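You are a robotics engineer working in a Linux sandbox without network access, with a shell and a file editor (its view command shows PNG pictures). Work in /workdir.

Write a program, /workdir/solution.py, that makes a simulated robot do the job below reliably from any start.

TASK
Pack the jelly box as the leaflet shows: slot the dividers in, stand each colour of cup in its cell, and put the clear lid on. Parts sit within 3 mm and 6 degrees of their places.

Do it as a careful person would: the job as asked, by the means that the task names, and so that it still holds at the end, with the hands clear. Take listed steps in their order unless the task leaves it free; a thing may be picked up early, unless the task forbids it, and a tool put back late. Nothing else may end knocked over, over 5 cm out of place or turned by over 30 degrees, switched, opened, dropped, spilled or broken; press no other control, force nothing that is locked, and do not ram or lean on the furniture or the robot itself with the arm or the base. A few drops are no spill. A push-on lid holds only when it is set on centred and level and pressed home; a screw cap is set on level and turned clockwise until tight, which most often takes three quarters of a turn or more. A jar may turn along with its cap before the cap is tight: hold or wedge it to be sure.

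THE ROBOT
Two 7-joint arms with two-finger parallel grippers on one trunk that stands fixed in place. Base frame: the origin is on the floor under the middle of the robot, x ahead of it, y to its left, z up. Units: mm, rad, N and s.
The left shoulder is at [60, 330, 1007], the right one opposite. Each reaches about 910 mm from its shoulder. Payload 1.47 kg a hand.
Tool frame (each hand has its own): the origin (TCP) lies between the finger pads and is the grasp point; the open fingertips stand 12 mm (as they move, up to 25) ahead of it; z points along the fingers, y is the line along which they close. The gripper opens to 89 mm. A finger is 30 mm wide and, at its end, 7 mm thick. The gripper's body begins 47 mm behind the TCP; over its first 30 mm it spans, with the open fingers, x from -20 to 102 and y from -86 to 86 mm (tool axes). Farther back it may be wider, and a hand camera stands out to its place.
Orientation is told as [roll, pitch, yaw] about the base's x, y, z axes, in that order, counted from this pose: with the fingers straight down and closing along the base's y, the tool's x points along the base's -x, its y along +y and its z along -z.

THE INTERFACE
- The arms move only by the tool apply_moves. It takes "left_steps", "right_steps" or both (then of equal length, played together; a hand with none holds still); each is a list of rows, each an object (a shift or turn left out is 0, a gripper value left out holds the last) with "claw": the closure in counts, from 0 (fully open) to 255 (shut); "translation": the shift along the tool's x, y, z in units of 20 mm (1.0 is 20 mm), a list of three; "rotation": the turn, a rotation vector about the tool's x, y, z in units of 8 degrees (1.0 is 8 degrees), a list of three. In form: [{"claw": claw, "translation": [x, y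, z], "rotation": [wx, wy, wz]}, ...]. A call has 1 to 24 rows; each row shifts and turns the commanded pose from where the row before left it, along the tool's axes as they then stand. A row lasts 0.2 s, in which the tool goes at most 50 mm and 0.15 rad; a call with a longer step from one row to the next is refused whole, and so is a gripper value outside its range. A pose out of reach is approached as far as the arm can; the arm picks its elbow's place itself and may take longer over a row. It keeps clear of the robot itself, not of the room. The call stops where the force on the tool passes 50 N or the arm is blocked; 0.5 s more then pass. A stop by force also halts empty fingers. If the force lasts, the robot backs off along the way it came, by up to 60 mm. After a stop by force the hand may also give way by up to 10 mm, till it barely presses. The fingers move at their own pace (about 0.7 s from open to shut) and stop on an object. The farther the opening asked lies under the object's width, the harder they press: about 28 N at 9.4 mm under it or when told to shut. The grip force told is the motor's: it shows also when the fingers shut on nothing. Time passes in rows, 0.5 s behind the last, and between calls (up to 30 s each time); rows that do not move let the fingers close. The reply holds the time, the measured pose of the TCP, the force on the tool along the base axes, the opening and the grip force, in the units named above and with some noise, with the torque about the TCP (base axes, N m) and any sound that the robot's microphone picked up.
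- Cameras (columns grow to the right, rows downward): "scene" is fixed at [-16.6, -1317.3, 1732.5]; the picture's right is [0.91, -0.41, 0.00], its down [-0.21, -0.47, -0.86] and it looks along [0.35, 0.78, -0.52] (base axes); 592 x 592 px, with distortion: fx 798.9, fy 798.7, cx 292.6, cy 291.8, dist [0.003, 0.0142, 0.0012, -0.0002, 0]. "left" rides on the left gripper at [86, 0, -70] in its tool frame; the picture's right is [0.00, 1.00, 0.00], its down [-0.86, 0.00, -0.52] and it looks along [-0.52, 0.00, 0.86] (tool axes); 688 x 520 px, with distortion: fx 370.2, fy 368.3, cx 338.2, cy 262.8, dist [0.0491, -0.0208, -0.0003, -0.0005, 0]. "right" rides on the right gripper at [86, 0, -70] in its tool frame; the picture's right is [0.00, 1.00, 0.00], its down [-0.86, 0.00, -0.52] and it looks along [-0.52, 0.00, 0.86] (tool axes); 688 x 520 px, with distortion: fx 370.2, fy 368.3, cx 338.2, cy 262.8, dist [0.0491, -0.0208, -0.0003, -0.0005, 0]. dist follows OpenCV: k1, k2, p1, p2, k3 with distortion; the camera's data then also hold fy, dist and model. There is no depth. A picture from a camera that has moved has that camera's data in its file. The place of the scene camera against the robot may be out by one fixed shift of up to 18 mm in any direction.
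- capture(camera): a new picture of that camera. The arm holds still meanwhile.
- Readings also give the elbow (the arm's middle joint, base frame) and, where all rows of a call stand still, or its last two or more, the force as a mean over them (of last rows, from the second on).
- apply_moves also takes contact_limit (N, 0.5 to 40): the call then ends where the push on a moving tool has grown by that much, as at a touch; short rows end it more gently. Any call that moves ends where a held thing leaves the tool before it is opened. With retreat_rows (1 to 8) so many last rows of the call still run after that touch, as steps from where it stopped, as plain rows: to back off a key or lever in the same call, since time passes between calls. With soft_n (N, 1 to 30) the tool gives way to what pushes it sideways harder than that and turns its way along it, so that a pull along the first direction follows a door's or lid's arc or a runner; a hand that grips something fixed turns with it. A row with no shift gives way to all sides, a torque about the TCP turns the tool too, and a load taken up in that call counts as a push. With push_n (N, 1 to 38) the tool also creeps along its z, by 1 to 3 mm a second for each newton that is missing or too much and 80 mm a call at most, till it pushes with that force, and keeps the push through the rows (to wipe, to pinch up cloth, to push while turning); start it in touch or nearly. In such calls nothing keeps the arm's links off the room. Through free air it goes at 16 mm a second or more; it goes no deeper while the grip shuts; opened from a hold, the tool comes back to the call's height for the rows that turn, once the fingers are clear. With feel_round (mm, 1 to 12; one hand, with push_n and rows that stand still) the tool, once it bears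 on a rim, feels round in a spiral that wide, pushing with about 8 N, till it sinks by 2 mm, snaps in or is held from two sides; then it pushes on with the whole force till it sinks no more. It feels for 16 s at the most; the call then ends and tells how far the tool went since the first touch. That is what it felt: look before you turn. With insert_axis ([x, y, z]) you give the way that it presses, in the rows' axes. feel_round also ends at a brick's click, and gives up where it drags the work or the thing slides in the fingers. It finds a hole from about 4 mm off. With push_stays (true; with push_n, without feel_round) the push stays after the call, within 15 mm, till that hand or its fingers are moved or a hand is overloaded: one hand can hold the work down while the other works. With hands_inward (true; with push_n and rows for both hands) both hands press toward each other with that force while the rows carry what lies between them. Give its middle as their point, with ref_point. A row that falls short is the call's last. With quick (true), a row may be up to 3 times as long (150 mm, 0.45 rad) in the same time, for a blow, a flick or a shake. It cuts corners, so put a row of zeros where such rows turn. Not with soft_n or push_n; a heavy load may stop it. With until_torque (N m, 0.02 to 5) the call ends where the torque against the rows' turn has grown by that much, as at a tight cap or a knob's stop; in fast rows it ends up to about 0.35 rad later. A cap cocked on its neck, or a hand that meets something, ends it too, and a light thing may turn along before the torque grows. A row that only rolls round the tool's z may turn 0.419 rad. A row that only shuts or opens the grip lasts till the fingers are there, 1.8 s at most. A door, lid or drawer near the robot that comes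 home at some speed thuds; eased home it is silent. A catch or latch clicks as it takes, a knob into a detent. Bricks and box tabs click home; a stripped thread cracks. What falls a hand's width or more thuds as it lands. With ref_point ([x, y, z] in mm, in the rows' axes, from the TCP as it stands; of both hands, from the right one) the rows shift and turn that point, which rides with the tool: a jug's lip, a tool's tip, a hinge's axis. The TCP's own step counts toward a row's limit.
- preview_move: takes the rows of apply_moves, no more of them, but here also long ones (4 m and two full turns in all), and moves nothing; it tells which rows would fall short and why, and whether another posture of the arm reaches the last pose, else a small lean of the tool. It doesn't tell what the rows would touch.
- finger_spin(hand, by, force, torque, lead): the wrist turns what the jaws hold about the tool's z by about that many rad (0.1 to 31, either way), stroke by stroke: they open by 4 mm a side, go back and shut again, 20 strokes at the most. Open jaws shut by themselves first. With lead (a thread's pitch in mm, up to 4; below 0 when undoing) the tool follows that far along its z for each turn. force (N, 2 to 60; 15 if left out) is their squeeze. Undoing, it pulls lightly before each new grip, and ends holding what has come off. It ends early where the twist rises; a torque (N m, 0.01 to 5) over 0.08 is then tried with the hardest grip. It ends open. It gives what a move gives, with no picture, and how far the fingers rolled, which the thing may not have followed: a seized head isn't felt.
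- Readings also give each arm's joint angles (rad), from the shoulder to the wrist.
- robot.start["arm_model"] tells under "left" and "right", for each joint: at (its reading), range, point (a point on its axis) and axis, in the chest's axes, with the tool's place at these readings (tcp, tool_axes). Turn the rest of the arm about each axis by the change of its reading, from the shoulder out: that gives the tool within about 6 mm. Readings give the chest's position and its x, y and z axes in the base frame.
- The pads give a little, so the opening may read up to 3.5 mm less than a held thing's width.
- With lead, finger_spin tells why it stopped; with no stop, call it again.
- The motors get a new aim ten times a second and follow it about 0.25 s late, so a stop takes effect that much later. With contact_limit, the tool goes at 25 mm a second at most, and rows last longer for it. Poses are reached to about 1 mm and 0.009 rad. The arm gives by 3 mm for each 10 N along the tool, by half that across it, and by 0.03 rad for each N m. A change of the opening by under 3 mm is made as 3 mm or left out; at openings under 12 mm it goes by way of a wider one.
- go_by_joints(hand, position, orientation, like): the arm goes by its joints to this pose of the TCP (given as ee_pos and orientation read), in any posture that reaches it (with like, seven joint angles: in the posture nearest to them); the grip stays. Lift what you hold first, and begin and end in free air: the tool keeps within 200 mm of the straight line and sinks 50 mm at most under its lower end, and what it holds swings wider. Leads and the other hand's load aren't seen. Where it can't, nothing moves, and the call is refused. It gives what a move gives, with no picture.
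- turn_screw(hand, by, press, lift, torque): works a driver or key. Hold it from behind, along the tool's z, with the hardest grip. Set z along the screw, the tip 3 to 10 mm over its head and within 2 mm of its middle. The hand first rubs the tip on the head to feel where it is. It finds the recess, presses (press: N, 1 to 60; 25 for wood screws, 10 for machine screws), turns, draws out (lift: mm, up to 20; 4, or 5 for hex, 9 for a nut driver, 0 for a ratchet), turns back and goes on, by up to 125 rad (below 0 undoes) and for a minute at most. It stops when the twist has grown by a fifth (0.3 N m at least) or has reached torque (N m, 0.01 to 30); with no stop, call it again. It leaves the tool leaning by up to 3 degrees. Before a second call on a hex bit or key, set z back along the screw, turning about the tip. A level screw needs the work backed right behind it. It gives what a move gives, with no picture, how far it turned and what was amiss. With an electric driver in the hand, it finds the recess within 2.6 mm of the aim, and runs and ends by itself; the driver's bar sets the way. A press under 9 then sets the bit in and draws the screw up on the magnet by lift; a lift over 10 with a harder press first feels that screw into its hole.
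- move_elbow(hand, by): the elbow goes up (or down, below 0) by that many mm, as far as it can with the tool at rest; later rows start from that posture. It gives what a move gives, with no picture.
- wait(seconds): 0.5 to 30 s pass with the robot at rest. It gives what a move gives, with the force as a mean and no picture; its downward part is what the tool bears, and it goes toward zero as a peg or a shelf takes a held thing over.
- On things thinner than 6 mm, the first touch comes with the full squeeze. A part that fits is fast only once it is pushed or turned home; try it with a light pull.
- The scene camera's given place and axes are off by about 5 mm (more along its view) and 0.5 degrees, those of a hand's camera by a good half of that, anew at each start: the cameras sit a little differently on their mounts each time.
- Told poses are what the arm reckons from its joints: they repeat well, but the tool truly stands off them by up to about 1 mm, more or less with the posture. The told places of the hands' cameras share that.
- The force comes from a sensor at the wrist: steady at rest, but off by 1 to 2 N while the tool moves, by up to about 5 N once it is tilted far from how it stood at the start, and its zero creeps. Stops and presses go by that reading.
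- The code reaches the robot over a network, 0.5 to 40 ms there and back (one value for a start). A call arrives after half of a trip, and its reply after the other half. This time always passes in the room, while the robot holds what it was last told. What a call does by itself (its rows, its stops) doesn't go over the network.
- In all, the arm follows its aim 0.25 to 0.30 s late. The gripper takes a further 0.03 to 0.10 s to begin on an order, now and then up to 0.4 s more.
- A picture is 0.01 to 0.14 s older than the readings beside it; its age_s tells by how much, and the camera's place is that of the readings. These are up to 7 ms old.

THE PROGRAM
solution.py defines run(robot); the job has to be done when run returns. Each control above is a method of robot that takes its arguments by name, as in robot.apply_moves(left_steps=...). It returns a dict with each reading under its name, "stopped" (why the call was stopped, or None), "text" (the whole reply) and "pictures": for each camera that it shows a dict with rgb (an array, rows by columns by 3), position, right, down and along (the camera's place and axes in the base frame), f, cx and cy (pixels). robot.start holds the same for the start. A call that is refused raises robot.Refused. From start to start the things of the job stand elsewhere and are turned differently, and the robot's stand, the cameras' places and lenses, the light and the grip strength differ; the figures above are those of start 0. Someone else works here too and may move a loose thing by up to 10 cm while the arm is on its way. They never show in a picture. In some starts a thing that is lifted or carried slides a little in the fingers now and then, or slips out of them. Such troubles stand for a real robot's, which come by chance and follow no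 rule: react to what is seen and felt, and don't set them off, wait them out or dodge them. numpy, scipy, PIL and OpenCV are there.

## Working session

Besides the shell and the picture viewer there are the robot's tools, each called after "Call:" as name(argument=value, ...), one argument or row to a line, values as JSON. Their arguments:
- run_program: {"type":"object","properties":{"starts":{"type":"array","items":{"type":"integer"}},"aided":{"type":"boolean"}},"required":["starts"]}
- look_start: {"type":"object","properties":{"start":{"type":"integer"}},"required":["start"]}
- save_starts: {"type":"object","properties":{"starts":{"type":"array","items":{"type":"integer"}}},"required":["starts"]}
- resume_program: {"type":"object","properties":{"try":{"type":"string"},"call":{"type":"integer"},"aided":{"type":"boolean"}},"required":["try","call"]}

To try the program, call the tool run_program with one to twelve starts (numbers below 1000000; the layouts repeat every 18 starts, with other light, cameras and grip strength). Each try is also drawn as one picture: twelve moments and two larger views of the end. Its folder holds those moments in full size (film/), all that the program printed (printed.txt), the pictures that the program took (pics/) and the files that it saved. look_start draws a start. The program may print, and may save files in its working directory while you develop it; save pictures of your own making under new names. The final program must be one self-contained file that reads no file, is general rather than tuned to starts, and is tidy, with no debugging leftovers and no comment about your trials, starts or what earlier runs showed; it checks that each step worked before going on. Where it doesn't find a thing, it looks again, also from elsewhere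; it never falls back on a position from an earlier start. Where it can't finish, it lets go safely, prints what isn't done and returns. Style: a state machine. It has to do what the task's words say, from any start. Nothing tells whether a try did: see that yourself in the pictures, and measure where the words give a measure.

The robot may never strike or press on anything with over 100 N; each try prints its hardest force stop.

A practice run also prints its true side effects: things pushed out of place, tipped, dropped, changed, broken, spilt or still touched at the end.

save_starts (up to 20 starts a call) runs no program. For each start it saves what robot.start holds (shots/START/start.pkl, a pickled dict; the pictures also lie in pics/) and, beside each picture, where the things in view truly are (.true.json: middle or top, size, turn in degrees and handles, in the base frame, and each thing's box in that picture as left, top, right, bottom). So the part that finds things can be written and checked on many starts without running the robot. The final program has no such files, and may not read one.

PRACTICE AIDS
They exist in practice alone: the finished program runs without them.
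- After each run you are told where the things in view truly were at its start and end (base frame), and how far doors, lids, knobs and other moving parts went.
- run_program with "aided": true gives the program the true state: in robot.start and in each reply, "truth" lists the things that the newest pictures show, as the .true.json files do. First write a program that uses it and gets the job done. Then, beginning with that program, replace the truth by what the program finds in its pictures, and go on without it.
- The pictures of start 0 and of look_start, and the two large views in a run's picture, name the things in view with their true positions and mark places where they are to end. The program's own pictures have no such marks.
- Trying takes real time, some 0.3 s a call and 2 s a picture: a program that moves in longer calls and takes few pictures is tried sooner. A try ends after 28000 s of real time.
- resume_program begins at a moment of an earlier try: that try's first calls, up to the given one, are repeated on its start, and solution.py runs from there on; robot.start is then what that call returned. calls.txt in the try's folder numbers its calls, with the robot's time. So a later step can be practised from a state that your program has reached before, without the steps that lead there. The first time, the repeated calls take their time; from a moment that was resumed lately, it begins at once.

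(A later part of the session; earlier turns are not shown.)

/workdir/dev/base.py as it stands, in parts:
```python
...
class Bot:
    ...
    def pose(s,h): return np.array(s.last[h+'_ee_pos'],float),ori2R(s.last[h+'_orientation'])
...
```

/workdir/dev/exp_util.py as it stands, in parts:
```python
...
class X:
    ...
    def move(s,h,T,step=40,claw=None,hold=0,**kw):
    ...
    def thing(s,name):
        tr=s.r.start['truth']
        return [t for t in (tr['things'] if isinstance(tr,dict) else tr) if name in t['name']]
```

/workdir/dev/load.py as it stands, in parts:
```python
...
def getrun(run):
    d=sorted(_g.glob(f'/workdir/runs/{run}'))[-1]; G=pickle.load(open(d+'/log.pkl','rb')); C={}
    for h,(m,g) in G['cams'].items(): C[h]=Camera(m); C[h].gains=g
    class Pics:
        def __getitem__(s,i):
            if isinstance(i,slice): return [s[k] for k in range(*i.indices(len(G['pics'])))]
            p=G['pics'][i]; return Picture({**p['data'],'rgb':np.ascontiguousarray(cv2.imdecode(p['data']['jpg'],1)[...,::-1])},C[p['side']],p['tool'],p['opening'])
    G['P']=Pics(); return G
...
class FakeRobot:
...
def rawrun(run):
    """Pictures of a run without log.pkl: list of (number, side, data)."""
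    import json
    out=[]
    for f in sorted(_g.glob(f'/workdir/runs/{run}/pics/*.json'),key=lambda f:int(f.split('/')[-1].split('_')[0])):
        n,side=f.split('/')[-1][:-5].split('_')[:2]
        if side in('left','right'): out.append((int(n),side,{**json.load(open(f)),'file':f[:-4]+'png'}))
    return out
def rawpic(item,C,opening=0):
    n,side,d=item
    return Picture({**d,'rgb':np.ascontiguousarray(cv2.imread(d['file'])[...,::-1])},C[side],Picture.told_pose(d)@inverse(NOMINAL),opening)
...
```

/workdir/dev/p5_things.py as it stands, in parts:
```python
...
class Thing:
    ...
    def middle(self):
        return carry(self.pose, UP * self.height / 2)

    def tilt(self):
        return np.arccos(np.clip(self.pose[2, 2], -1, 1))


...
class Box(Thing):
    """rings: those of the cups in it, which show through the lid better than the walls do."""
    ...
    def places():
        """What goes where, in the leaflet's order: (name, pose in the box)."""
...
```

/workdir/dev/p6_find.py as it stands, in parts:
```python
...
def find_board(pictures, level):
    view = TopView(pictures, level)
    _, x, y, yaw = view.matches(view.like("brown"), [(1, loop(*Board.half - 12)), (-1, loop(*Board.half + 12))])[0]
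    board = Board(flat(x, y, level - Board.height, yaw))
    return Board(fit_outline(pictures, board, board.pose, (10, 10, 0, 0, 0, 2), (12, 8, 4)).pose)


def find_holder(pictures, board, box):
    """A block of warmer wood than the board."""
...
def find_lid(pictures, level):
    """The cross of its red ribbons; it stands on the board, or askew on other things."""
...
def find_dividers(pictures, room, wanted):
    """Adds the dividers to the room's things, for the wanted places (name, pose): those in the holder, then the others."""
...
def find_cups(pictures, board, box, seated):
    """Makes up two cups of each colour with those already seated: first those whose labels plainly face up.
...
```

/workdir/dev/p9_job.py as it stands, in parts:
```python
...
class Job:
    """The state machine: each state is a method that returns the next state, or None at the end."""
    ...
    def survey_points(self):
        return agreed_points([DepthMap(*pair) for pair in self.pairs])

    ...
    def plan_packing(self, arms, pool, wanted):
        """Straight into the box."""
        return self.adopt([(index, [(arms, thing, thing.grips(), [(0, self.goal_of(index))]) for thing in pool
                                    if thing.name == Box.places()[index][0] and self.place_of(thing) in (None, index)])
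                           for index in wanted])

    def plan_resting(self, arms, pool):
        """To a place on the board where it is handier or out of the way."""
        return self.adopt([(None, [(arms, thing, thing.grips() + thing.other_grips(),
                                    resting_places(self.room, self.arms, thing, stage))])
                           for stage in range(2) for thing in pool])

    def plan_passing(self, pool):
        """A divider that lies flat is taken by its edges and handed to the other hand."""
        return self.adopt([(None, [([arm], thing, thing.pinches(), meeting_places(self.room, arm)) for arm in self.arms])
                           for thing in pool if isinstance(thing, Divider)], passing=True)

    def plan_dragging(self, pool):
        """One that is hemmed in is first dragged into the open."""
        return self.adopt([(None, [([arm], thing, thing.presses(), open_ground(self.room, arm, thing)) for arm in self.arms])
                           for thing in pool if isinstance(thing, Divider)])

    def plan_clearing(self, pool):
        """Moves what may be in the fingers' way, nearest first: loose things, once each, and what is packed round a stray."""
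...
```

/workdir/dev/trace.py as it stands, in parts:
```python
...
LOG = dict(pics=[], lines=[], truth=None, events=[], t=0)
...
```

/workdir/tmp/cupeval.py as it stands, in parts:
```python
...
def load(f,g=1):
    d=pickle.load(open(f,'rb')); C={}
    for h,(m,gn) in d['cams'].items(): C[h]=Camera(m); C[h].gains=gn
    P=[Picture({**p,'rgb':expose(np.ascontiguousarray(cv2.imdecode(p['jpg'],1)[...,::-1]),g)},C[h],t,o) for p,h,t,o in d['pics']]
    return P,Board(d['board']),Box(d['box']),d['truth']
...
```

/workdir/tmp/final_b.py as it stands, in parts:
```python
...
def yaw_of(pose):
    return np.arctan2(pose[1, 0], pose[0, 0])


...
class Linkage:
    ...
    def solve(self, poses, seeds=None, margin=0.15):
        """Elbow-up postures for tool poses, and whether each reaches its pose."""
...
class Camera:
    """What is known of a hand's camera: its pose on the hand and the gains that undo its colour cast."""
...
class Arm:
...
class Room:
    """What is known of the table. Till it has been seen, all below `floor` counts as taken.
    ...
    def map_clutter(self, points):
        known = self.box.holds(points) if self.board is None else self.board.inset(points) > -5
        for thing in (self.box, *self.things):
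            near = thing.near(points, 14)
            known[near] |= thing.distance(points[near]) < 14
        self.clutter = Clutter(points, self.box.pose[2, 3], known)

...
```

```bash
cd /workdir; cat dev/p6_find.py; cat tmp/q1.py; cat tmp/p6.py
```

```text
# ---------------------------------------------------------------- finding the things in a set of pictures

WORK_AREA = np.array([[200.0, -700.0], [1000.0, 700.0]])
HEADINGS = np.radians(np.arange(0, 360, 22.5))


class TopView:
    """Pictures laid over each other on one level: what lies on that level comes out sharp."""

    def __init__(self, pictures, level, area=WORK_AREA, step=3.0):
        self.corner, self.step = area[0], step
        xs, ys = [np.arange(low, high, step) for low, high in area.T]
        self.points = np.stack(np.meshgrid(xs, ys, [level], indexing="ij"), -1)[:, :, 0]
        self.layers = []
        for picture in pictures:
            pixels = picture.project(self.points.reshape(-1, 3))
            shown = picture.shows(pixels)
            self.layers.append((shown, picture.colours(pixels[shown])))

    def mean(self, measure, unseen=0.0):
        total, count = np.zeros((2, self.points[..., 0].size), np.float32)
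        for shown, colours in self.layers:
            total[shown] += measure(colours)
            count[shown] += 1
        return np.where(count > 0, total / np.maximum(count, 1), unseen).reshape(self.points.shape[:2])

    def like(self, name):
        return self.mean(lambda colours: likeness(colours, name))

    def peaks(self, image, least):
        """Where an image has its peaks, highest first."""
        peaks = (image == ndimage.maximum_filter(image, int(27 / self.step))) & (image > least)
        return self.points[peaks][np.argsort(-image[peaks])]

    def discs(self, radius):
        """How sharply the colour changes all round a circle about each point, from 0 to 1."""
        image = np.dstack([self.mean(lambda colours: np.log(colours[:, k] + 12)) for k in range(3)])
        changes = []
        for way in ROUND[::3]:
            inner, outer, beyond = [ndimage.shift(image, way * (radius + by) / self.step, order=1) for by in (-2.5, 2.5, 7.5)]
            changes.append(np.linalg.norm(inner - outer, axis=2) - np.linalg.norm(outer - beyond, axis=2))
        return np.tanh(np.array(changes) / 0.2).mean(0)

    def matches(self, image, strokes):
        """Where a pattern fits, best first: (score, x, y, yaw). strokes: (weight, points in the pattern's frame)."""
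        half = int(max(np.linalg.norm(points, axis=1).max() for _, points in strokes) / self.step) + 1
        best, yaws = np.full(image.shape, -np.inf), np.zeros(image.shape)
        for yaw in np.linspace(0, np.pi, min(2 * half, 150), endpoint=False):
            kernel = np.zeros((2 * half + 1, 2 * half + 1), np.float32)
            for weight, points in strokes:
                cells = np.round(carry(flat(0, 0, 0, yaw), points)[:, :2] / self.step).astype(int) + half
                np.add.at(kernel, tuple(cells.T), weight / len(points))
            score = cv2.filter2D(image.astype(np.float32), -1, kernel, borderType=cv2.BORDER_CONSTANT)
            yaws[score > best] = yaw
            best = np.maximum(best, score)
        peaks = best == ndimage.maximum_filter(best, int(30 / self.step))
        found = np.c_[best[peaks], self.points[peaks][:, :2], yaws[peaks]]
        return found[np.argsort(-found[:, 0])]


def dashes(*spans):
    """Points along stretches of the x axis, and their mirror images."""
    xs = np.concatenate([np.arange(low, high + 0.1) for low, high in spans])
    return np.outer(np.r_[xs, -xs], [1, 0, 0])


def loop(x, y):
    """Points round a rectangle with these half sizes."""
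    corners = np.array([[x, y, 0], [-x, y, 0], [-x, -y, 0], [x, -y, 0], [x, y, 0]], float)
    return np.vstack([np.linspace(a, b, int(np.linalg.norm(a - b) / 2) + 1) for a, b in zip(corners, corners[1:])])


def find_box(pictures, level, area=WORK_AREA, hiding=()):
    """The box's walls: a dark, cool loop between warm colours. Gives the fit."""
    view = TopView(pictures, level + 22, area)
    walls = view.mean(lambda colours: ramp(blueness(colours), -0.15, 0) * ramp(colours.min(-1), 180, 140), 0.5)
    _, x, y, yaw = view.matches(walls, [(1, loop(103, 52)), (-0.6, loop(123, 72)), (-0.6, loop(83, 32))])[0]
    box = Box(flat(x, y, level, yaw))
    return fit_outline(pictures, box, box.pose, (10, 10, 0, 0, 0, 4), (14, 8, 5, 3), hiding)


def calibrate(pictures, box, level_slack):
    """Corrects a camera's mount and colour cast from pictures of the box from all sides. Gives the box's pose."""
    camera, around = pictures[0].camera, box.pose[:2, 3] + [[-160], [160]]
    starts = [find_box([picture], box.pose[2, 3], around).pose for picture in pictures]
    starts = [start @ flat(0, 0, 0, np.pi * (start[:3, 0] @ box.pose[:3, 0] < 0)) for start in starts]
    mount = camera.mount
    fit = fit_outline(pictures, box, box.pose, (15, 15, level_slack, 0, 0, 3), (12, 12, 8, 4, 3),
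                      mount_slack=(4, 4, 4, 1, 1, 1), starts=starts)
    say('cal', fit.pose[:3, 3], (fit.hits / fit.seen.clip(1)).round(2), fit.state[6:9])  # DEV
    if fit.share < 0.7 or np.any(fit.hits < 0.4 * fit.seen):
        camera.mount = mount
        raise Setback("the pictures of the box don't agree")
    beside = [picture.project(carry(fit.pose, loop(135, 85))) for picture in pictures]
    colours = np.vstack([picture.colours(pixels[picture.shows(pixels)]) for picture, pixels in zip(pictures, beside)])
    camera.gains = camera.gains * (BOARD_TINT / np.median(colours / colours[:, 1:2].clip(1), axis=0)).astype(np.float32)
    return fit.pose


def find_board(pictures, level):
    view = TopView(pictures, level)
    _, x, y, yaw = view.matches(view.like("brown"), [(1, loop(*Board.half - 12)), (-1, loop(*Board.half + 12))])[0]
    board = Board(flat(x, y, level - Board.height, yaw))
    return Board(fit_outline(pictures, board, board.pose, (10, 10, 0, 0, 0, 2), (12, 8, 4)).pose)


def find_holder(pictures, board, box):
    """A block of warmer wood than the board."""
    view = TopView(pictures, board.top() + Holder.height)
    warmth = view.mean(lambda colours: np.clip(colours[:, 0] - colours[:, 2], 0, 130))
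    warmth[box.holds(view.points) | (board.inset(view.points) < -60)] = 0
    _, x, y, yaw = view.matches(warmth, [(1, loop(108, 46)), (0.5, loop(70, 20)), (-1, loop(116, 54))])[0]
    return Holder(flat(x, y, board.top(), yaw))


def find_lid(pictures, level):
    """The cross of its red ribbons; it stands on the board, or askew on other things."""
    fits = []
    for foot, slack in ((level, (6, 6, 4, 2, 2, 3)), (level + 25, (6, 6, 10, 12, 8, 3))):
        view = TopView(pictures, foot + Lid.height)
        _, x, y, yaw = view.matches(view.like("red"), [(1, loop(104, 2)), (-1, loop(104, 18)),
                                                       (0.6, loop(2, 53)), (-0.6, loop(18, 53))])[0]
        lid = Lid(flat(x, y, foot, yaw))
        fits.append(fit_outline(pictures, lid, lid.pose, slack, (16, 12, 8, 5, 3) if fits else (8, 5, 3)))
    fit = max(fits, key=lambda fit: fit.share)
    return [Lid(fit.pose)] if fit.share > 0.35 else []


def find_dividers(pictures, room, wanted):
    """Adds the dividers to the room's things, for the wanted places (name, pose): those in the holder, then the others."""
    missing = [name for name, _ in wanted if name in Divider.LENGTHS]
    for divider in dividers_in_holder(pictures, room.holder, list(missing)):
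        room.things.append(divider)
        missing.remove(divider.name)
    for name, pose in wanted:
        if name in missing:
            fit = fit_outline(pictures, Divider(pose, name), pose, (1, 1, 1, 0, 0, 1), (3, 2), room.covers(room.box))
            say('in place', name[:1], fit.share)  # DEV
            if fit.share > 0.5:
                room.things.append(Divider(fit.pose, name))
                missing.remove(name)
    for name in missing:
        room.things += find_dropped_divider(pictures, room, name)


def dividers_in_holder(pictures, holder, names):
    """Thin white lines, the long one broken by its notches."""
    foot = holder.pose[2, 3] + 5
    view = TopView(pictures, foot + Divider.height, holder.pose[:2, 3] + [[-150], [150]], 1.5)
    lines = white_lines(view.mean(whiteness)) * holder.holds(view.points)
    patterns = {"long divider": [(1, dashes((5, 46), (55, 99))), (-0.9, dashes((104, 108)))],
                "short divider": [(1, dashes((0, 48))), (-1.0, dashes((53, 60)))]}
    while names:
        found = []
        for name in sorted(set(names)):
            flanks = [(-0.3, patterns[name][0][1] + [0, side, 0]) for side in (-6, 6)]
            for score, x, y, yaw in view.matches(lines, patterns[name] + flanks)[:2]:
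                divider = Divider(flat(x, y, foot, yaw), name)
                fit = fit_outline(pictures, divider, divider.pose, (4, 2, 2, 0, 0, 2), (4, 3))
                found.append((score * fit.share, Divider(fit.pose, name)))
        score, divider = max(found, key=lambda pair: pair[0])
        say(divider.name[:3], [round(float(s), 2) for s, d in found])  # DEV
        if score < 0.6:
            return
        names.remove(divider.name)
        lines[divider.distance(view.points - UP) < 3] = 0
        yield divider


def white_spaces(pictures, points, known):
    """How much each point looks like a thin white line, and how pale, in the pictures that show it clear of known things."""
    blocks = [(middle, half + 2) for thing in known for middle, half in placed(thing.pose, thing.blocks)]
    sums = 0.0
    for picture in pictures:
        colours, clear = picture.smooth * picture.camera.gains, 1.0 - (picture.fingers | picture.mask(blocks))
        line = white_lines(whiteness(colours)) * ramp(blueness(colours), 0.05, -0.03)
        image = np.float32(np.dstack([line * clear, pallor(colours) * clear, clear]))
        sums = sums + cv2.remap(image, np.float32(picture.project(points)).reshape(len(points), -1, 2), None, cv2.INTER_LINEAR)
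    return (sums[..., :2] / (sums[..., 2:] + 1.5)).reshape(-1, 2).T.reshape(2, *points.shape[:-1])


def breed(space, seeds, parts, sway):
    """Breeds random poses till a pattern fits a space best. Gives score and pose; all lengths count in cells.

    parts: (weight, xs, ys, zs) of the pattern's lattices. sway: how freely it turns about each of its axes."""
    chance = np.random.default_rng(0)
    lattices = [np.stack(np.meshgrid(*spans), -1).reshape(-1, 3) for _, *spans in parts]
    weights = np.concatenate([np.full(len(lattice), part[0] / len(lattice)) for part, lattice in zip(parts, lattices)])
    poses = np.c_[chance.choice(seeds, 8000), chance.uniform(-1, 1, (8000, 3)) * [1.6 * (sway[0] > 0), 0.25, 1.6]]
    for spread in np.geomspace(3, 0.15, 16):
        spots = Rotation.from_euler("xyz", poses[:, 3:]).as_matrix() @ np.vstack(lattices).T + poses[:, :3, None]
        scores = ndimage.map_coordinates(space, spots.transpose(1, 0, 2), order=1, mode="nearest") @ weights
        best = poses[np.argsort(-scores)[:80]]
        jolts = chance.normal(0, spread, (1500, 6)) * (chance.random((1500, 6)) < 0.5) * np.r_[1, 1, 1, sway]
        poses = np.vstack([best, chance.choice(best, 1500) + jolts])
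    return scores.max(), frame(best[0, :3], Rotation.from_euler("xyz", best[0, 3:]).as_matrix())


def airborne_guesses(pictures, room, name):
    """Scores and poses for a divider anywhere over the board: on edge it shows as a white line, fallen as a pale strip."""
    board, step = room.board, 3.0
    corner = board.pose @ frame(-np.r_[board.half + 30, 6])
    cells = np.moveaxis(np.indices((*((board.half + 30) * 2 / step).astype(int), 30)), 0, -1)
    points = carry(corner, cells * step)
    lines, strips = white_spaces(pictures, points, [thing for thing in room.things if isinstance(thing, Divider)])
    lines[points[..., 2] < board.top() + 20] = 0
    boxed = room.box.near(points, 0)
    lines[boxed] *= room.box.distance(points[boxed]) > 4.5
    end = Divider.LENGTHS[name] / 2 / step
    along, ends = np.linspace(1 - end, end - 1, 14), [-end - 1.5, end + 1.5]
    line = [(1, along, [0], [5]), (-0.6, along, [-2, 2], [5]), (-0.6, ends, [0], [5])]
    strip = [(1, along, [0], [-4, -1, 1, 4]), (-0.4, along, [0], [-6.3, 6.3]), (-0.4, along, [-2, 2], [-4, 4]),
             (-0.4, ends, [0], [-3, 0, 3])]
    for fallen, space, parts in ((False, lines, line), (True, strips, strip)):
        seeds = cells[(space > 0.5) & (board.inset(points) > 0)] - [0, 0, 5 * (not fallen)]
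        if len(seeds):
            score, pose = breed(space, seeds, parts, (fallen / 4, 1 / end, 1 / end))
            pose = corner @ frame(pose[:3, 3] * step, pose[:3, :3]) @ frame(-UP * 15)
            yield score, pose if pose[2, 2] > 0 else pose @ Divider.OVERTURN


def grounded_guess(pictures, room, name):
    """Score and pose for a divider that lies flat on the board or beside it."""
    view, end = TopView(pictures, room.board.top() + 1), Divider.LENGTHS[name] / 2
    pale = view.mean(pallor)
    for thing in room.things:
        pale[thing.distance(view.points) < 3] = 0
    matches = view.matches(pale, [(0.6, loop(end - 5, 10)), (-0.6, loop(end + 6, 21))])
    score, x, y, yaw = matches[room.board.inset(matches[:, 1:] * [1, 1, 0]) > -70][0]
    return score, flat(x, y, room.board.top() + 1.5, yaw) @ inverse(ON_FACE)


def find_dropped_divider(pictures, room, name):
    found = []
    for score, pose in (*airborne_guesses(pictures, room, name), grounded_guess(pictures, room, name)):
        divider = Divider(pose, name)
        if divider.fallen():
            fit = divider.fit_fallen(pictures, pose, (5, 4, 3), room.covers())
        else:
            fit = fit_outline(pictures, divider, pose, (3, 3, 3, 0, 2, 2), (5, 4, 3), room.covers())
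        divider.pose = fit.pose
        say('dropped', name[:1], score, fit.share, divider.whiteness(pictures, room.covers()), 'WALL' * int(divider.in_wall(room.box)), divider.middle(), round(np.degrees(divider.tilt())))  # DEV
        if fit.share > 0.5 and not divider.in_wall(room.box):
            found.append((score * fit.share * divider.whiteness(pictures, room.covers()), divider))
    return [divider for score, divider in sorted(found, key=lambda pair: pair[0])[-1:] if score > 0.2]


def find_cups(pictures, board, box, seated):
    """Makes up two cups of each colour with those already seated: first those whose labels plainly face up.

    Gives them, and guesses at those that are still missing, best first. What has fallen into the box is only a guess."""
    cups, guesses = [thing for thing in seated if isinstance(thing, Cup)], []

    def missing(colour):
        return sum(cup.colour == colour for cup in cups) < 2

    def unclaimed(point):
        return board.inset(point) > -150 and all(np.linalg.norm((point - cup.middle())[:2]) > 20 for cup in cups)

    def admit(found, least, anywhere):
        say([(c.colour[:3], round(np.degrees(c.tilt())), round(float(s), 2)) for s, c in sorted(found, key=lambda p: -p[0])[:10] if s > 0.3])  # DEV
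        for score, cup in sorted(found, key=lambda pair: -pair[0]):
            if score > least and missing(cup.colour) and unclaimed(cup.middle()) and (anywhere or not box.holds(cup.middle())):
                cups.append(cup)
            elif score > 0.2:
                guesses.append((score, cup))

    tops, sides = [TopView(pictures, board.top() + height) for height in (Cup.height, 14)]
    discs = filter(unclaimed, tops.peaks(tops.discs(Cup.label), 0.77))
    admit([labelled_cup(pictures, spot, board, box) for spot in discs], 0.5, True)
    for colour in filter(missing, COLOURS):
        patches = ndimage.gaussian_filter(np.maximum(tops.like(colour), sides.like(colour)), 3)
        spots = list(filter(unclaimed, sides.peaks(patches, 0.12)))[:8]
        admit([cup_at(pictures, colour, spot, board, box) for spot in spots], 0.6, False)
    guesses = [cup for _, cup in sorted(guesses, key=lambda pair: -pair[0]) if missing(cup.colour) and unclaimed(cup.middle())]
    return [cup for cup in cups if cup not in seated], guesses[:6]


def showing(pictures, spot):
    return [picture for picture in pictures if picture.shows(picture.project(spot[None]))[0]]


def ground_at(spot, board, box):
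    """The height on which a thing would lie at a spot."""
    return board.top() + FLOOR * box.holds(spot) if board.inset(spot) > 0 else board.pose[2, 3]


def colour_agrees(pictures, cup):
    """From 0 to 1. Seen from above, a cup shows little but its pale label."""
    filling = cup.fillings(pictures)[cup.colour]
    return ramp(filling, 0.02, 0.12) if cup.tilt() < 1 else ramp(filling, 0.1, 0.4)


def best_cup(pictures, colour, poses, reach):
    """How well a cup near one of the poses explains the pictures, and that cup."""
    found = [best_shift(pictures, Cup(pose, colour), pose, grid(reach, 3.0), 2.5) for pose in poses]
    return max([(score * colour_agrees(pictures, Cup(pose, colour)), Cup(pose, colour)) for pose, score in found],
               key=lambda pair: pair[0])


def labelled_cup(pictures, spot, board, box):
    pictures, pose = showing(pictures, spot), flat(*spot[:2], ground_at(spot, board, box))
    fillings = Cup(pose, COLOURS[0]).fillings(pictures)
    return best_cup(pictures, max(fillings, key=fillings.get), [pose], 3)


def cup_at(pictures, colour, spot, board, box):
    x, y, level = *spot[:2], ground_at(spot, board, box)
    poses = [Cup.lying(x, y, level, 0, tilt) for tilt in (0, np.pi)] + [Cup.lying(x, y, level, heading) for heading in HEADINGS]
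    return best_cup(showing(pictures, spot), colour, poses, 15)


def search_cup(pictures, guess, room):
    """The same for a cup near a guess in close pictures, however it lies or leans."""
    x, y, level = *guess.middle()[:2], ground_at(guess.middle(), room.board, room.box)
    shifts, hiding, found = grid(24, 4.0, np.arange(0, 48, 6)), room.covers(guess), []
    for tilt in (0, 0.5, 0.95, Cup.prone, 1.95, 2.4, 2.75, np.pi):
        slanted = 0 < tilt < np.pi
        poses = [Cup.lying(x, y, level, heading, tilt) for heading in (HEADINGS if slanted else [0])]
        coarse = [best_shift(pictures, RoughCup(pose, guess.colour), pose, shifts, 5.0) for pose in poses]
        for pose, _ in sorted(coarse, key=lambda pair: -pair[1])[:2]:
            if slanted:
                pose = RoughCup(pose, guess.colour).refit(pictures, hiding).pose
            fit = Cup(pose, guess.colour).refit(pictures, hiding)
            cup = Cup(fit.pose, guess.colour)
            found.append((fit.share * fit.agreed().all() * colour_agrees(pictures, cup), cup))
    return max(found, key=lambda pair: pair[0])


exec(open('/workdir/dev/load.py').read())
import os
R,C,P0,box=rawsetup('023_start137')
print(box.pose[:3,3],np.degrees(yaw_of(box.pose)))
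pickle.dump(({h:(c.mount,c.gains) for h,c in C.items()},box.pose),open('tmp/c137.pkl','wb'))
P=[rawpic(r,C) for r in R[41:63]]
class Rm(Room):
    def __init__(s): s.things=[]; s.clutter=None; s.leeway=0
room=Rm(); room.box=box; room.board=find_board(P,769); room.holder=find_holder(P,room.board,box); room.things=find_lid(P,769); room.floor=760
print('board',room.board.pose[:3,3],np.degrees(yaw_of(room.board.pose)),'holder',room.holder.pose[:3,3])
find_dividers(P,room,[(n,box.pose@p) for n,p in Box.places()])
print('\n'.join(LOG['lines']))
for t in room.things: print(t.name,t.middle(),np.degrees(t.tilt()).round(),np.degrees(yaw_of(t.pose)).round())
true=Divider(flat(357,-233,770.5,np.radians(-91))@frame(axes=turn([np.pi/2,0,0]))@frame(-UP*15),'long divider')
tiles=[]
for i in (0,1,8,9):
    p=P[i]; tiles.append(draw(p,[(marks(p,room.things[-1]),(0,0,255)),(marks(p,true),(0,255,0))],1.2,None,1))
sheet(tiles,2)
f=true.fit_fallen(P,true.pose,(5,4,3),room.covers()); print('true fit',f.share,f.hits,f.seen,Divider(f.pose,'long divider').middle())
import sys,time
exec(open('/workdir/dev/load.py').read())
def chain(job,cup):
    steps=[]; start=cup.pose
    index=[i for i,(n,_) in enumerate(Box.places()) if n==cup.name]
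    for k in range(4):
        if job.plan_packing(job.arms,[cup],index): steps.append('PACK'); break
        if not job.plan_resting(job.arms,[cup]): steps.append('STUCK'); break
        m=job.move; _,(_,goal),_,_=best_pose(job.room,m.arm,cup,m.goals,m.grip.pose,m.grip.loose,(cup,))
        cup.pose=goal; steps.append(f'{m.arm.side[0]}{m.grip.cost:.0f}->{np.degrees(cup.tilt()):.0f}')
    cup.pose=start
    return steps
rng=np.random.default_rng(int(sys.argv[1]))
for run in sys.argv[2:]:
    G=getrun(run); room,arms,P=room_of(G,0); job=Job.__new__(Job); job.room,job.arms=room,arms; t=time.time()
    for cup in [t for t in room.things if isinstance(t,Cup) and t.tilt()>.5]:
        print(run,cup.name,cup.middle(),chain(job,cup),flush=True)
    cup=[t for t in room.things if isinstance(t,Cup)][0]
    for k in range(5):
        while True:
            x,y,_=carry(room.board.pose,np.r_[rng.uniform(-1,1,2)*(room.board.half-30),0]); pose=Cup.lying(x,y,room.board.top(),rng.uniform(0,6.28))
            sk=carry(pose,cup.skin())
            if not room.box.holds(sk).any() and min(s.distance(sk).min() for s in room.solids() if s is not cup and s is not room.board)>2: break
        cup.pose=pose; print('   random',cup.middle(),chain(job,cup),flush=True)
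    print(f'{time.time()-t:.0f}s')
```

```bash
cd /workdir; cat dev/p8_plan.py; cat dev/load.py
```

```text
# ---------------------------------------------------------------- choosing grips, viewpoints and routes

HOVER = 65.0


def rate(room, arm, poses, opening, hover=0.0, ignored=()):
    """The cost of working at each tool pose (inf where the arm can't), and the postures `hover` mm above them."""
    poses = np.array(poses).reshape(-1, 4, 4)
    cost, joints = np.full(len(poses), np.inf), np.zeros((len(poses), 7))
    fit = np.flatnonzero((poses[:, 2, 2] < -0.3) & (np.linalg.norm(poses[:, :3, 3] - arm.linkage.shoulder, axis=1) < 950))
    spare = room.hand_room(arm, poses[fit], opening, ignored) if len(fit) else np.zeros(0)
    fit, spare = fit[spare > 0], spare[spare > 0]
    if len(fit):
        low, reached = arm.linkage.solve(poses[fit])
        joints[fit], reached_above = arm.linkage.solve(raised(poses[fit], hover), low)
        spare = np.minimum(spare, room.arm_room(arm, low))
        strain = 25 * ramp(np.minimum(low[:, 3], joints[fit, 3]), 1.0, 0.55) + 10 * np.abs(low[:, 2])
        travel = np.abs(joints[fit] - arm.joints).max(1)
        cost[fit] = np.where(reached & reached_above & (spare > 0), strain + travel + 25 / (spare.clip(0) + 1), np.inf)
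    return cost, joints


def route(room, arm, goal):
    """Postures that lead to the posture `goal` clear of the room, as low as may be."""
    load = None if arm.load is None else carry(arm.load_pose, arm.load.skin())
    ends = np.array([arm.joints, goal])
    end_poses = arm.linkage.forward(ends)[0]

    def spare(joints):
        poses = arm.linkage.forward(joints)[0]
        return np.minimum(room.hand_room(arm, poses, arm.opening, (arm.load,), load), room.arm_room(arm, joints)).min()

    needed = min(spare(ends) - 1, 10)
    for lift in (None, 0, 30, 70, 120, 200, 280):
        stops = ends
        if lift is not None:
            above = end_poses.copy()
            inward = arm.linkage.shoulder[:2] - above[:, :2, 3]
            above[:, 2, 3] = above[:, 2, 3].max() + lift
            above[:, :2, 3] += inward * np.clip(1 - 450 / np.linalg.norm(inward, axis=1, keepdims=True), 0, 1) * lift / 280
            middle, reached = arm.linkage.solve(above, ends)
            if not reached.all():
                continue
            stops = np.array([ends[0], *middle, ends[1]])
        legs = [(a, b) for a, b in zip(stops, stops[1:]) if np.abs(b - a).max() > 0.003]
        if all(spare(np.linspace(a, b, int(np.abs(b - a).max() / 0.06) + 3)) >= needed for a, b in legs):
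            stride = np.array([0.7, 0.7, 0.7, 0.7, 1.2, 1.2, 2.0])
            return [stop for a, b in legs for stop in np.linspace(a, b, int((np.abs(b - a) / stride).max()) + 2)[1:]]
    raise Setback(f"no clear way for the {arm.side} arm")


def travel(room, arm, goal):
    for joints in route(room, arm, goal):
        arm.swing(joints)


def viewpoint(room, arm, target, spot=(24, 0, 120), yaw=None, period=2 * np.pi, ignored=()):
    """A posture in which the target is in plain view at `spot` of the tool's frame, if possible with this yaw."""
    radial = target - arm.linkage.shoulder
    sideways = np.array([radial[1], -radial[0], 0]) / np.hypot(radial[0], radial[1])
    yaws = np.radians(np.arange(0, 360, 15)) + (yaw or 0.0)
    best = (np.inf, None)
    for back, tilt in ((0, 0), (0, 12), (50, 0), (0, 24), (50, 24), (0, 36), (0, -15), (50, 36), (120, 24), (120, 45)):
        extra = abs(tilt) * 0.7 + back * 0.3
        if extra > best[0]:
            continue
        poses = np.array([frame(target, turn(sideways * np.radians(tilt)) @ pointing(each)) @ frame(-(spot + UP * back))
                          for each in yaws])
        cost, joints = rate(room, arm, poses, arm.opening)
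        eyes = (poses @ arm.camera.mount)[:, :3, 3]
        sight = target + (eyes - target)[:, None] * np.linspace(0.25, 1, 16)[:, None]
        cost[room.distance(sight, ignored).min(1) < 12] = np.inf
        cost += extra + (0 if yaw is None else np.degrees(np.abs(wrap(yaws - yaw, period))))
        if cost.min() < best[0]:
            best = (cost.min(), joints[cost.argmin()])
    return best[1]


class Move:
    """One carry: the arm takes the thing with the best of some grips and brings it to one of the goals."""

    def __init__(self, cost, arm, thing, grip, grips, goals):
        self.cost, self.arm, self.thing, self.grip, self.grips, self.goals = cost, arm, thing, grip, grips, goals


def tool_poses(thing, pose, grip_pose):
    """The ways to hold a thing at a pose with a grip: one for each spin in which the thing looks the same."""
    return np.array([pose @ flat(0, 0, 0, spin) @ grip_pose for spin in thing.spins(pose)])


def best_pose(room, arm, thing, goals, grip_pose, opening, ignored=()):
    """Cost, goal, tool pose and the posture above it for the easiest of the goals, which are (cost, pose)."""
    options = [(goal, pose) for goal in goals for pose in tool_poses(thing, goal[1], grip_pose)]
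    cost, joints = rate(room, arm, [pose for _, pose in options], opening, HOVER, ignored)
    cost += [goal[0] + 20 * abs(pose[2, 1]) for goal, pose in options]
    return (cost.min(), *options[cost.argmin()], joints[cost.argmin()])


def plan_move(room, arms, thing, grips, goals):
    """The easiest way to carry a thing to one of the goals, or None."""
    best = None
    for grip in sorted(grips, key=lambda grip: grip.cost) if goals else ():
        for arm in arms:
            cost = grip.cost + 6 * arm.parked
            for poses, opening, ignored in (([(0, thing.pose)], grip.wide, ()), (goals, grip.loose, (thing,))):
                if cost < (best.cost if best else np.inf):
                    cost += best_pose(room, arm, thing, poses, grip.pose, opening, ignored)[0]
            if cost < (best.cost if best else np.inf):
                best = Move(cost, arm, thing, grip, grips, goals)
    return best


def free_spots(room, arms, thing, footprint, berth):
    """Places on the board that have room for a footprint (points round the place), well spread: (cost, x, y).

    They leave `berth` mm more round a fallen divider, for the fingers."""
    board = room.board
    points = carry(board.pose, grid(board.half[0], 10.0, [board.height + 10]))
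    points = points[board.inset(points[:, None] + footprint).min(1) > -thing.overhang]
    obstacles = [solid for solid in (*room.solids(), room.clutter) if solid is not board and solid is not thing]
    spare = np.min([[solid.distance(points + step) - berth * (isinstance(solid, Divider) and solid.fallen())
                     for solid in obstacles] for step in footprint], axis=(0, 1))
    packer = min(arms, key=lambda arm: np.linalg.norm(arm.linkage.shoulder - room.box.pose[:3, 3]))
    reach = np.linalg.norm(points[:, :2] - packer.linkage.shoulder[:2], axis=1)
    cost = np.where(spare > 10, 0.3 * (45 - spare).clip(0) + 0.3 * (reach - 620).clip(0)
                    + 0.02 * np.linalg.norm(points - thing.middle(), axis=1), np.inf)
    spots = []
    while np.isfinite(cost).any() and len(spots) < 14:
        point = points[cost.argmin()]
        spots.append((cost.min(), point[0], point[1]))
        cost[np.linalg.norm(points - point, axis=1) < 50] = np.inf
    return spots


def resting_places(room, arms, thing, stage):
    """Goals on the board, the choicest at stage 0."""
    if isinstance(thing, Cup):
        return cup_places(room, arms, thing, stage)
    goals = []
    for yaw in yaw_of(room.board.pose) + np.array([0, np.pi / 2]):
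        footprint = carry(flat(0, 0, 0, yaw), grid(1, 1 / 3) * thing.blocks[0][1])
        spots = free_spots(room, arms, thing, footprint, (30, 10)[stage])
        goals += [(cost, flat(x, y, room.board.top(), yaw)) for cost, x, y in spots]
    return goals


def cup_places(room, arms, cup, stage):
    """Upright at first; else laid down so that it can be stood up next; out of the box, even upside down."""
    level, spots = room.board.top(), free_spots(room, arms, cup, ROUND[::6] * (24, 36)[stage], 30)
    if not stage or not spots:
        return [(cost, flat(x, y, level)) for cost, x, y in spots]
    laid = [(cost, Cup.lying(x, y, level, heading)) for cost, x, y in spots for heading in np.radians(np.arange(0, 360, 30))]
    righting = cup.other_grips()[0]
    poses = [pose @ righting.pose for _, pose in laid]
    costs = np.min([rate(room, arm, poses, righting.wide, HOVER, (cup,))[0] for arm in arms], axis=0)
    goals = [(cost + more, pose) for (cost, pose), more in zip(laid, costs) if np.isfinite(more)]
    return goals + [(cost + 200, Cup.lying(x, y, level, 0, np.pi)) for cost, x, y in spots if room.box.holds(cup.middle())]


def open_ground(room, arm, thing):
    """Goals to which a divider that lies flat can be dragged straight, and where its edges can be pinched."""
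    if abs(thing.pose[2, 1]) < 0.95:
        return []
    goals, heading = [], flat(0, 0, 0, yaw_of(thing.pose))
    rim = carry(thing.pose, thing.skin()) * [1, 1, 0] + UP * (thing.middle()[2] + 2)
    least = min(room.distance(rim, (thing,)).min() - 0.7, 1.5)
    for way in sorted(carry(heading, grid(1, 1 / 8) * [200, 56, 0]), key=np.linalg.norm):
        path = np.linspace(0, 1, 16)[:, None] * way
        level = np.ptp(room.distance(thing.middle() + path, (thing,))) < 2
        if level and len(goals) < 12 and room.distance(rim + path[:, None], (thing,)).min() > least:
            goal = shifted(thing.pose, way)
            poses = np.vstack([tool_poses(thing, goal, pinch.pose) for pinch in thing.pinches()])
            cost = rate(room, arm, poses, 45, HOVER, (thing,))[0].min()
            if np.isfinite(cost):
                goals.append((cost + 0.05 * np.linalg.norm(way), goal))
    return goals


def meeting_places(room, giver):
    """Goals in the air between the arms, where a divider slants with its top edge toward the other hand."""
    slant = frame(axes=turn([giver.outward * np.pi / 4, 0, 0]))
    return [(0, flat(x, 0, room.floor + 125, np.radians(yaw) * giver.outward) @ slant) for x in (460, 520) for yaw in (0, -25)]
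import glob as _g
for _f in sorted(_g.glob('/workdir/dev/p[0-9]*.py'))+['/workdir/dev/exp_util.py','/workdir/dev/trace.py']: exec(compile(open(_f).read(),_f,'exec'))
def meanpose(M): return frame(np.mean([m[:3,3] for m in M],0),Rotation.from_matrix([m[:3,:3] for m in M]).mean().as_matrix())
def draw(p,sets,scale=1.5,crop=None,gamma=0.75):
    im=(255*(p.rgb[...,::-1]/255.)**gamma).astype(np.uint8); o=np.zeros(2)
    if crop: im=im[crop[1]:crop[3],crop[0]:crop[2]];o=np.array(crop[:2])
    im=cv2.resize(im,None,fx=scale,fy=scale,interpolation=cv2.INTER_CUBIC)
    for P,c in sets:
        P=np.asarray(P); uv=p.project(P) if P.shape[-1]==3 else P
        for u in (uv-o+.5)*scale-.5:
            if abs(u).max()<1e4: cv2.circle(im,(int(round(u[0])),int(round(u[1]))),1 if scale>=1.5 else 0,c,-1)
    return im
def sheet(tiles,cols,name='/workdir/tmp/m.png'):
    h=max(t.shape[0] for t in tiles);w=max(t.shape[1] for t in tiles);W=np.zeros((h*((len(tiles)+cols-1)//cols),w*cols,3),np.uint8)
    for k,t in enumerate(tiles): W[k//cols*h:k//cols*h+t.shape[0],k%cols*w:k%cols*w+t.shape[1]]=t
    cv2.imwrite(name,W)
NOMINAL=frame((86,0,-70),np.array([[0,1,0],[-0.856,0,-0.517],[-0.517,0,0.856]]).T)
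NOMINAL[:3,:3]=Rotation.from_matrix(NOMINAL[:3,:3]).as_matrix()
def loadrun(run):
    L=pickle.load(open(f'/workdir/runs/{run}/log.pkl','rb'))
    M={h:meanpose([inverse(l['told'])@Picture.told_pose(l['pic']) for l in L if l['hand']==h]) for h in set(l['hand'] for l in L)-{'scene'}}
    C={h:Camera(M[h]) for h in M}
    for l in L:
        if l['hand']!='scene': l['P']=Picture(l['pic'],C[l['hand']],l['told'],l['opening'])
    return L
def truth_of(s):
    import json
    seen={}
    for c in ('scene','left','right'):
        for t in json.load(open(f'/workdir/shots/{s%18}/pics/000_{c}.true.json'))['things']: seen[(t['name'],tuple(t['centre']))]=t
    return list(seen.values())
VERBOSE=True

def getrun(run):
    d=sorted(_g.glob(f'/workdir/runs/{run}'))[-1]; G=pickle.load(open(d+'/log.pkl','rb')); C={}
    for h,(m,g) in G['cams'].items(): C[h]=Camera(m); C[h].gains=g
    class Pics:
        def __getitem__(s,i):
            if isinstance(i,slice): return [s[k] for k in range(*i.indices(len(G['pics'])))]
            p=G['pics'][i]; return Picture({**p['data'],'rgb':np.ascontiguousarray(cv2.imdecode(p['data']['jpg'],1)[...,::-1])},C[p['side']],p['tool'],p['opening'])
    G['P']=Pics(); return G
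def make(name,pose):
    return Cup(pose,name.split()[0]) if 'cup' in name else Divider(pose,name) if 'divider' in name else {'lid':Lid,'box':Box}[name](pose)
def oldsets():
    for s,d in pickle.load(open('/workdir/tmp/sets.pkl','rb')).items():
        C={}
        for h,(m,g) in d['cams'].items(): C[h]=Camera(m); C[h].gains=g
        yield s,[Picture(p,C[h],t,o) for p,h,t,o in d['pics']],Board(d['board']),Box(d['box'])
def truepose(G,i,thing):
    n=thing.name.replace(' cup',' jelly cup'); c=[t for t in G['pics'][i]['truth'] if n in t['name']]
    return min(c,key=lambda t:np.linalg.norm(thing.middle()-t['centre'])) if c else None
def marks(p,thing,pose=None):
    o=[px for _,_,px,_ in outline_in(p,thing,thing.pose if pose is None else pose,(),1)]
    return np.vstack(o) if o else np.zeros((0,2))
class FakeRobot:
    def __init__(s,G):
        s.start=dict(G['start']); s.start['pictures']={h:[p['data'] for p in G['pics'] if p['side']==h][0] for h in('left','right')}
def room_of(G,k=-1):
    """The room as it was known at the k-th world event."""
    w=[e for e in G['events'] if e['kind']=='world'][k]; R=FakeRobot(G); arms=[Arm(R,'right'),Arm(R,'left')]
    for a in arms: a.camera.mount,a.camera.gains=G['cams'][a.side]; a.joints=a.linkage.solve(a.parking)[0][0]; a.pose=a.parking
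    room=Room(arms,w['box'][2,3]-9); room.box=Box(w['box']); room.board=Board(w['board']); room.things=[make(*t) for t in w['things']]
    P=G['P'][w['n']-24:w['n']] if k not in(0,) and w['n']>40 else G['P'][0:24]
    room.holder=find_holder(P,room.board,room.box)
    room.map_clutter(agreed_points([DepthMap(a,b) for a,b in zip(P[::2],P[1::2])]))
    return room,arms,P
def rawrun(run):
    """Pictures of a run without log.pkl: list of (number, side, data)."""
    import json
    out=[]
    for f in sorted(_g.glob(f'/workdir/runs/{run}/pics/*.json'),key=lambda f:int(f.split('/')[-1].split('_')[0])):
        n,side=f.split('/')[-1][:-5].split('_')[:2]
        if side in('left','right'): out.append((int(n),side,{**json.load(open(f)),'file':f[:-4]+'png'}))
    return out
def rawpic(item,C,opening=0):
    n,side,d=item
    return Picture({**d,'rgb':np.ascontiguousarray(cv2.imread(d['file'])[...,::-1])},C[side],Picture.told_pose(d)@inverse(NOMINAL),opening)
def rawsetup(run):
    R=rawrun(run)[2:]; C={h:Camera(NOMINAL.copy()) for h in('left','right')}
    P=[rawpic(r,C) for r in R[:24]]
    box=Box(find_box(P,769).pose)
    for k in (24,31):
        box.pose=calibrate([rawpic(r,C) for r in R[k:k+7]],box,0)
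    return R,C,P,box
```

```bash
cd /workdir; cat > tmp/q4.py <<'EOF'
exec(open('/workdir/dev/load.py').read())
import time
G=getrun(sorted(_g.glob('runs/021_*'))[0].split('/')[-1])
R=rawrun('023_start137')[2:]
cal,boxpose=pickle.load(open('tmp/c137.pkl','rb'))
C={}
for h,(m,g) in cal.items(): C[h]=Camera(m); C[h].gains=g
P=[rawpic(r,C) for r in R[41:63]]
FR=FakeRobot(G); arms=[Arm(FR,'right'),Arm(FR,'left')]
for a in arms: a.camera.mount,a.camera.gains=cal[a.side]; a.joints=a.linkage.solve(a.parking)[0][0]; a.pose=a.parking
room=Room(arms,760); room.box=Box(boxpose)
job=Job.__new__(Job); job.room,job.arms=room,arms; job.seated={}; job.pairs=list(zip(P[::2],P[1::2]))
LOG['lines'].clear()
room.board=find_board(P,769); room.holder=find_holder(P,room.board,room.box); room.things=find_lid(P,769)
find_dividers(P,room,[(n,room.box.pose@p) for n,p in Box.places()])
cups,_=find_cups(P,room.board,room.box,[]); room.things+=cups
room.map_clutter(job.survey_points())
for t in room.things: print(t.name,t.middle(),np.degrees(t.tilt()).round(),np.degrees(yaw_of(t.pose)).round())
print('box',room.box.pose[:3,3],'holder',room.holder.pose[:3,3],'board',room.board.pose[:3,3],np.degrees(yaw_of(room.board.pose)))
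d=[t for t in room.things if t.name=='long divider'][0]
pickle.dump((room.box.pose,room.board.pose,room.holder.pose,[(t.name,t.pose) for t in room.things],job.survey_points()),open('tmp/room137.pkl','wb'))
for name,f in (('pack',lambda:job.plan_packing(arms,[d],[0])),('rest',lambda:job.plan_resting(arms,[d])),('pass',lambda:job.plan_passing([d])),('drag',lambda:job.plan_dragging([d])),('clear',lambda:job.plan_clearing([d]))):
    t=time.time(); ok=f(); print(name,ok,f'{time.time()-t:.0f}s',room.leeway, (job.move.thing.name,job.move.arm.side,job.move.cost,job.move.grip.cost) if ok else '')
EOF
ls runs | tail -12; timeout 500 python3 tmp/q4.py 2>&1 | tail -30; sed -n 283,296p dev/p9_job.py
```

```text
022_start118
022_start119
022_start120
022_start121
022_start122
022_start123
023_start133
023_start136
023_start137
023_start139
023_start140
023_start141
lid [ 571.2 -237.4  797. ] 0.0 89.0
short divider [ 429.1 -174.9  789.8] 0.0 89.0
short divider [ 427.3 -295.   788.9] 0.0 89.0
short divider [ 464.3 -235.4  789.4] 0.0 89.0
long divider [ 358.3 -233.   770.5] 90.0 89.0
purple cup [602. 389. 792.] 0.0 0.0
red cup [485. 257. 792.] 0.0 0.0
orange cup [380. -70. 792.] 0.0 0.0
orange cup [401. 320. 792.] 0.0 0.0
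red cup [401.  92. 792.] 0.0 0.0
purple cup [593. 260. 792.] 0.0 0.0
green cup [464. 431. 776.] 84.0 90.0
green cup [329. 260. 776.] 84.0 180.0
box [522.6  19.  769. ] holder [ 428. -235.  769.] board [503.3  18.7 760. ] 88.98144058884395
pack False 0s 0 
rest False 1s 0 
pass False 1s 0 
drag True 3s 0 ('long divider', 'right', np.float64(23.792856497489595), 0)
clear False 0s 0 

    def plan_clearing(self, pool):
        """Moves what may be in the fingers' way, nearest first: loose things, once each, and what is packed round a stray."""
        skin = np.vstack([carry(thing.pose, thing.skin()) for thing in pool])
        gaps = {thing: thing.distance(skin).min() for thing in self.room.things}
        near = [thing for thing in self.loose() if thing not in pool and not thing.moved and gaps[thing] < 35]
        if self.room.box.holds(skin).any():
            near += [thing for index, thing in self.seated.items() if index not in STEPS[0] or len(self.seated) == 1]
        if not self.plan_resting(self.arms, sorted(near, key=lambda thing: gaps[thing] + 8 * isinstance(thing, Divider))):
            return False
        self.unseat([self.move.thing])
        return True

    def find_twists(self, pictures):
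```

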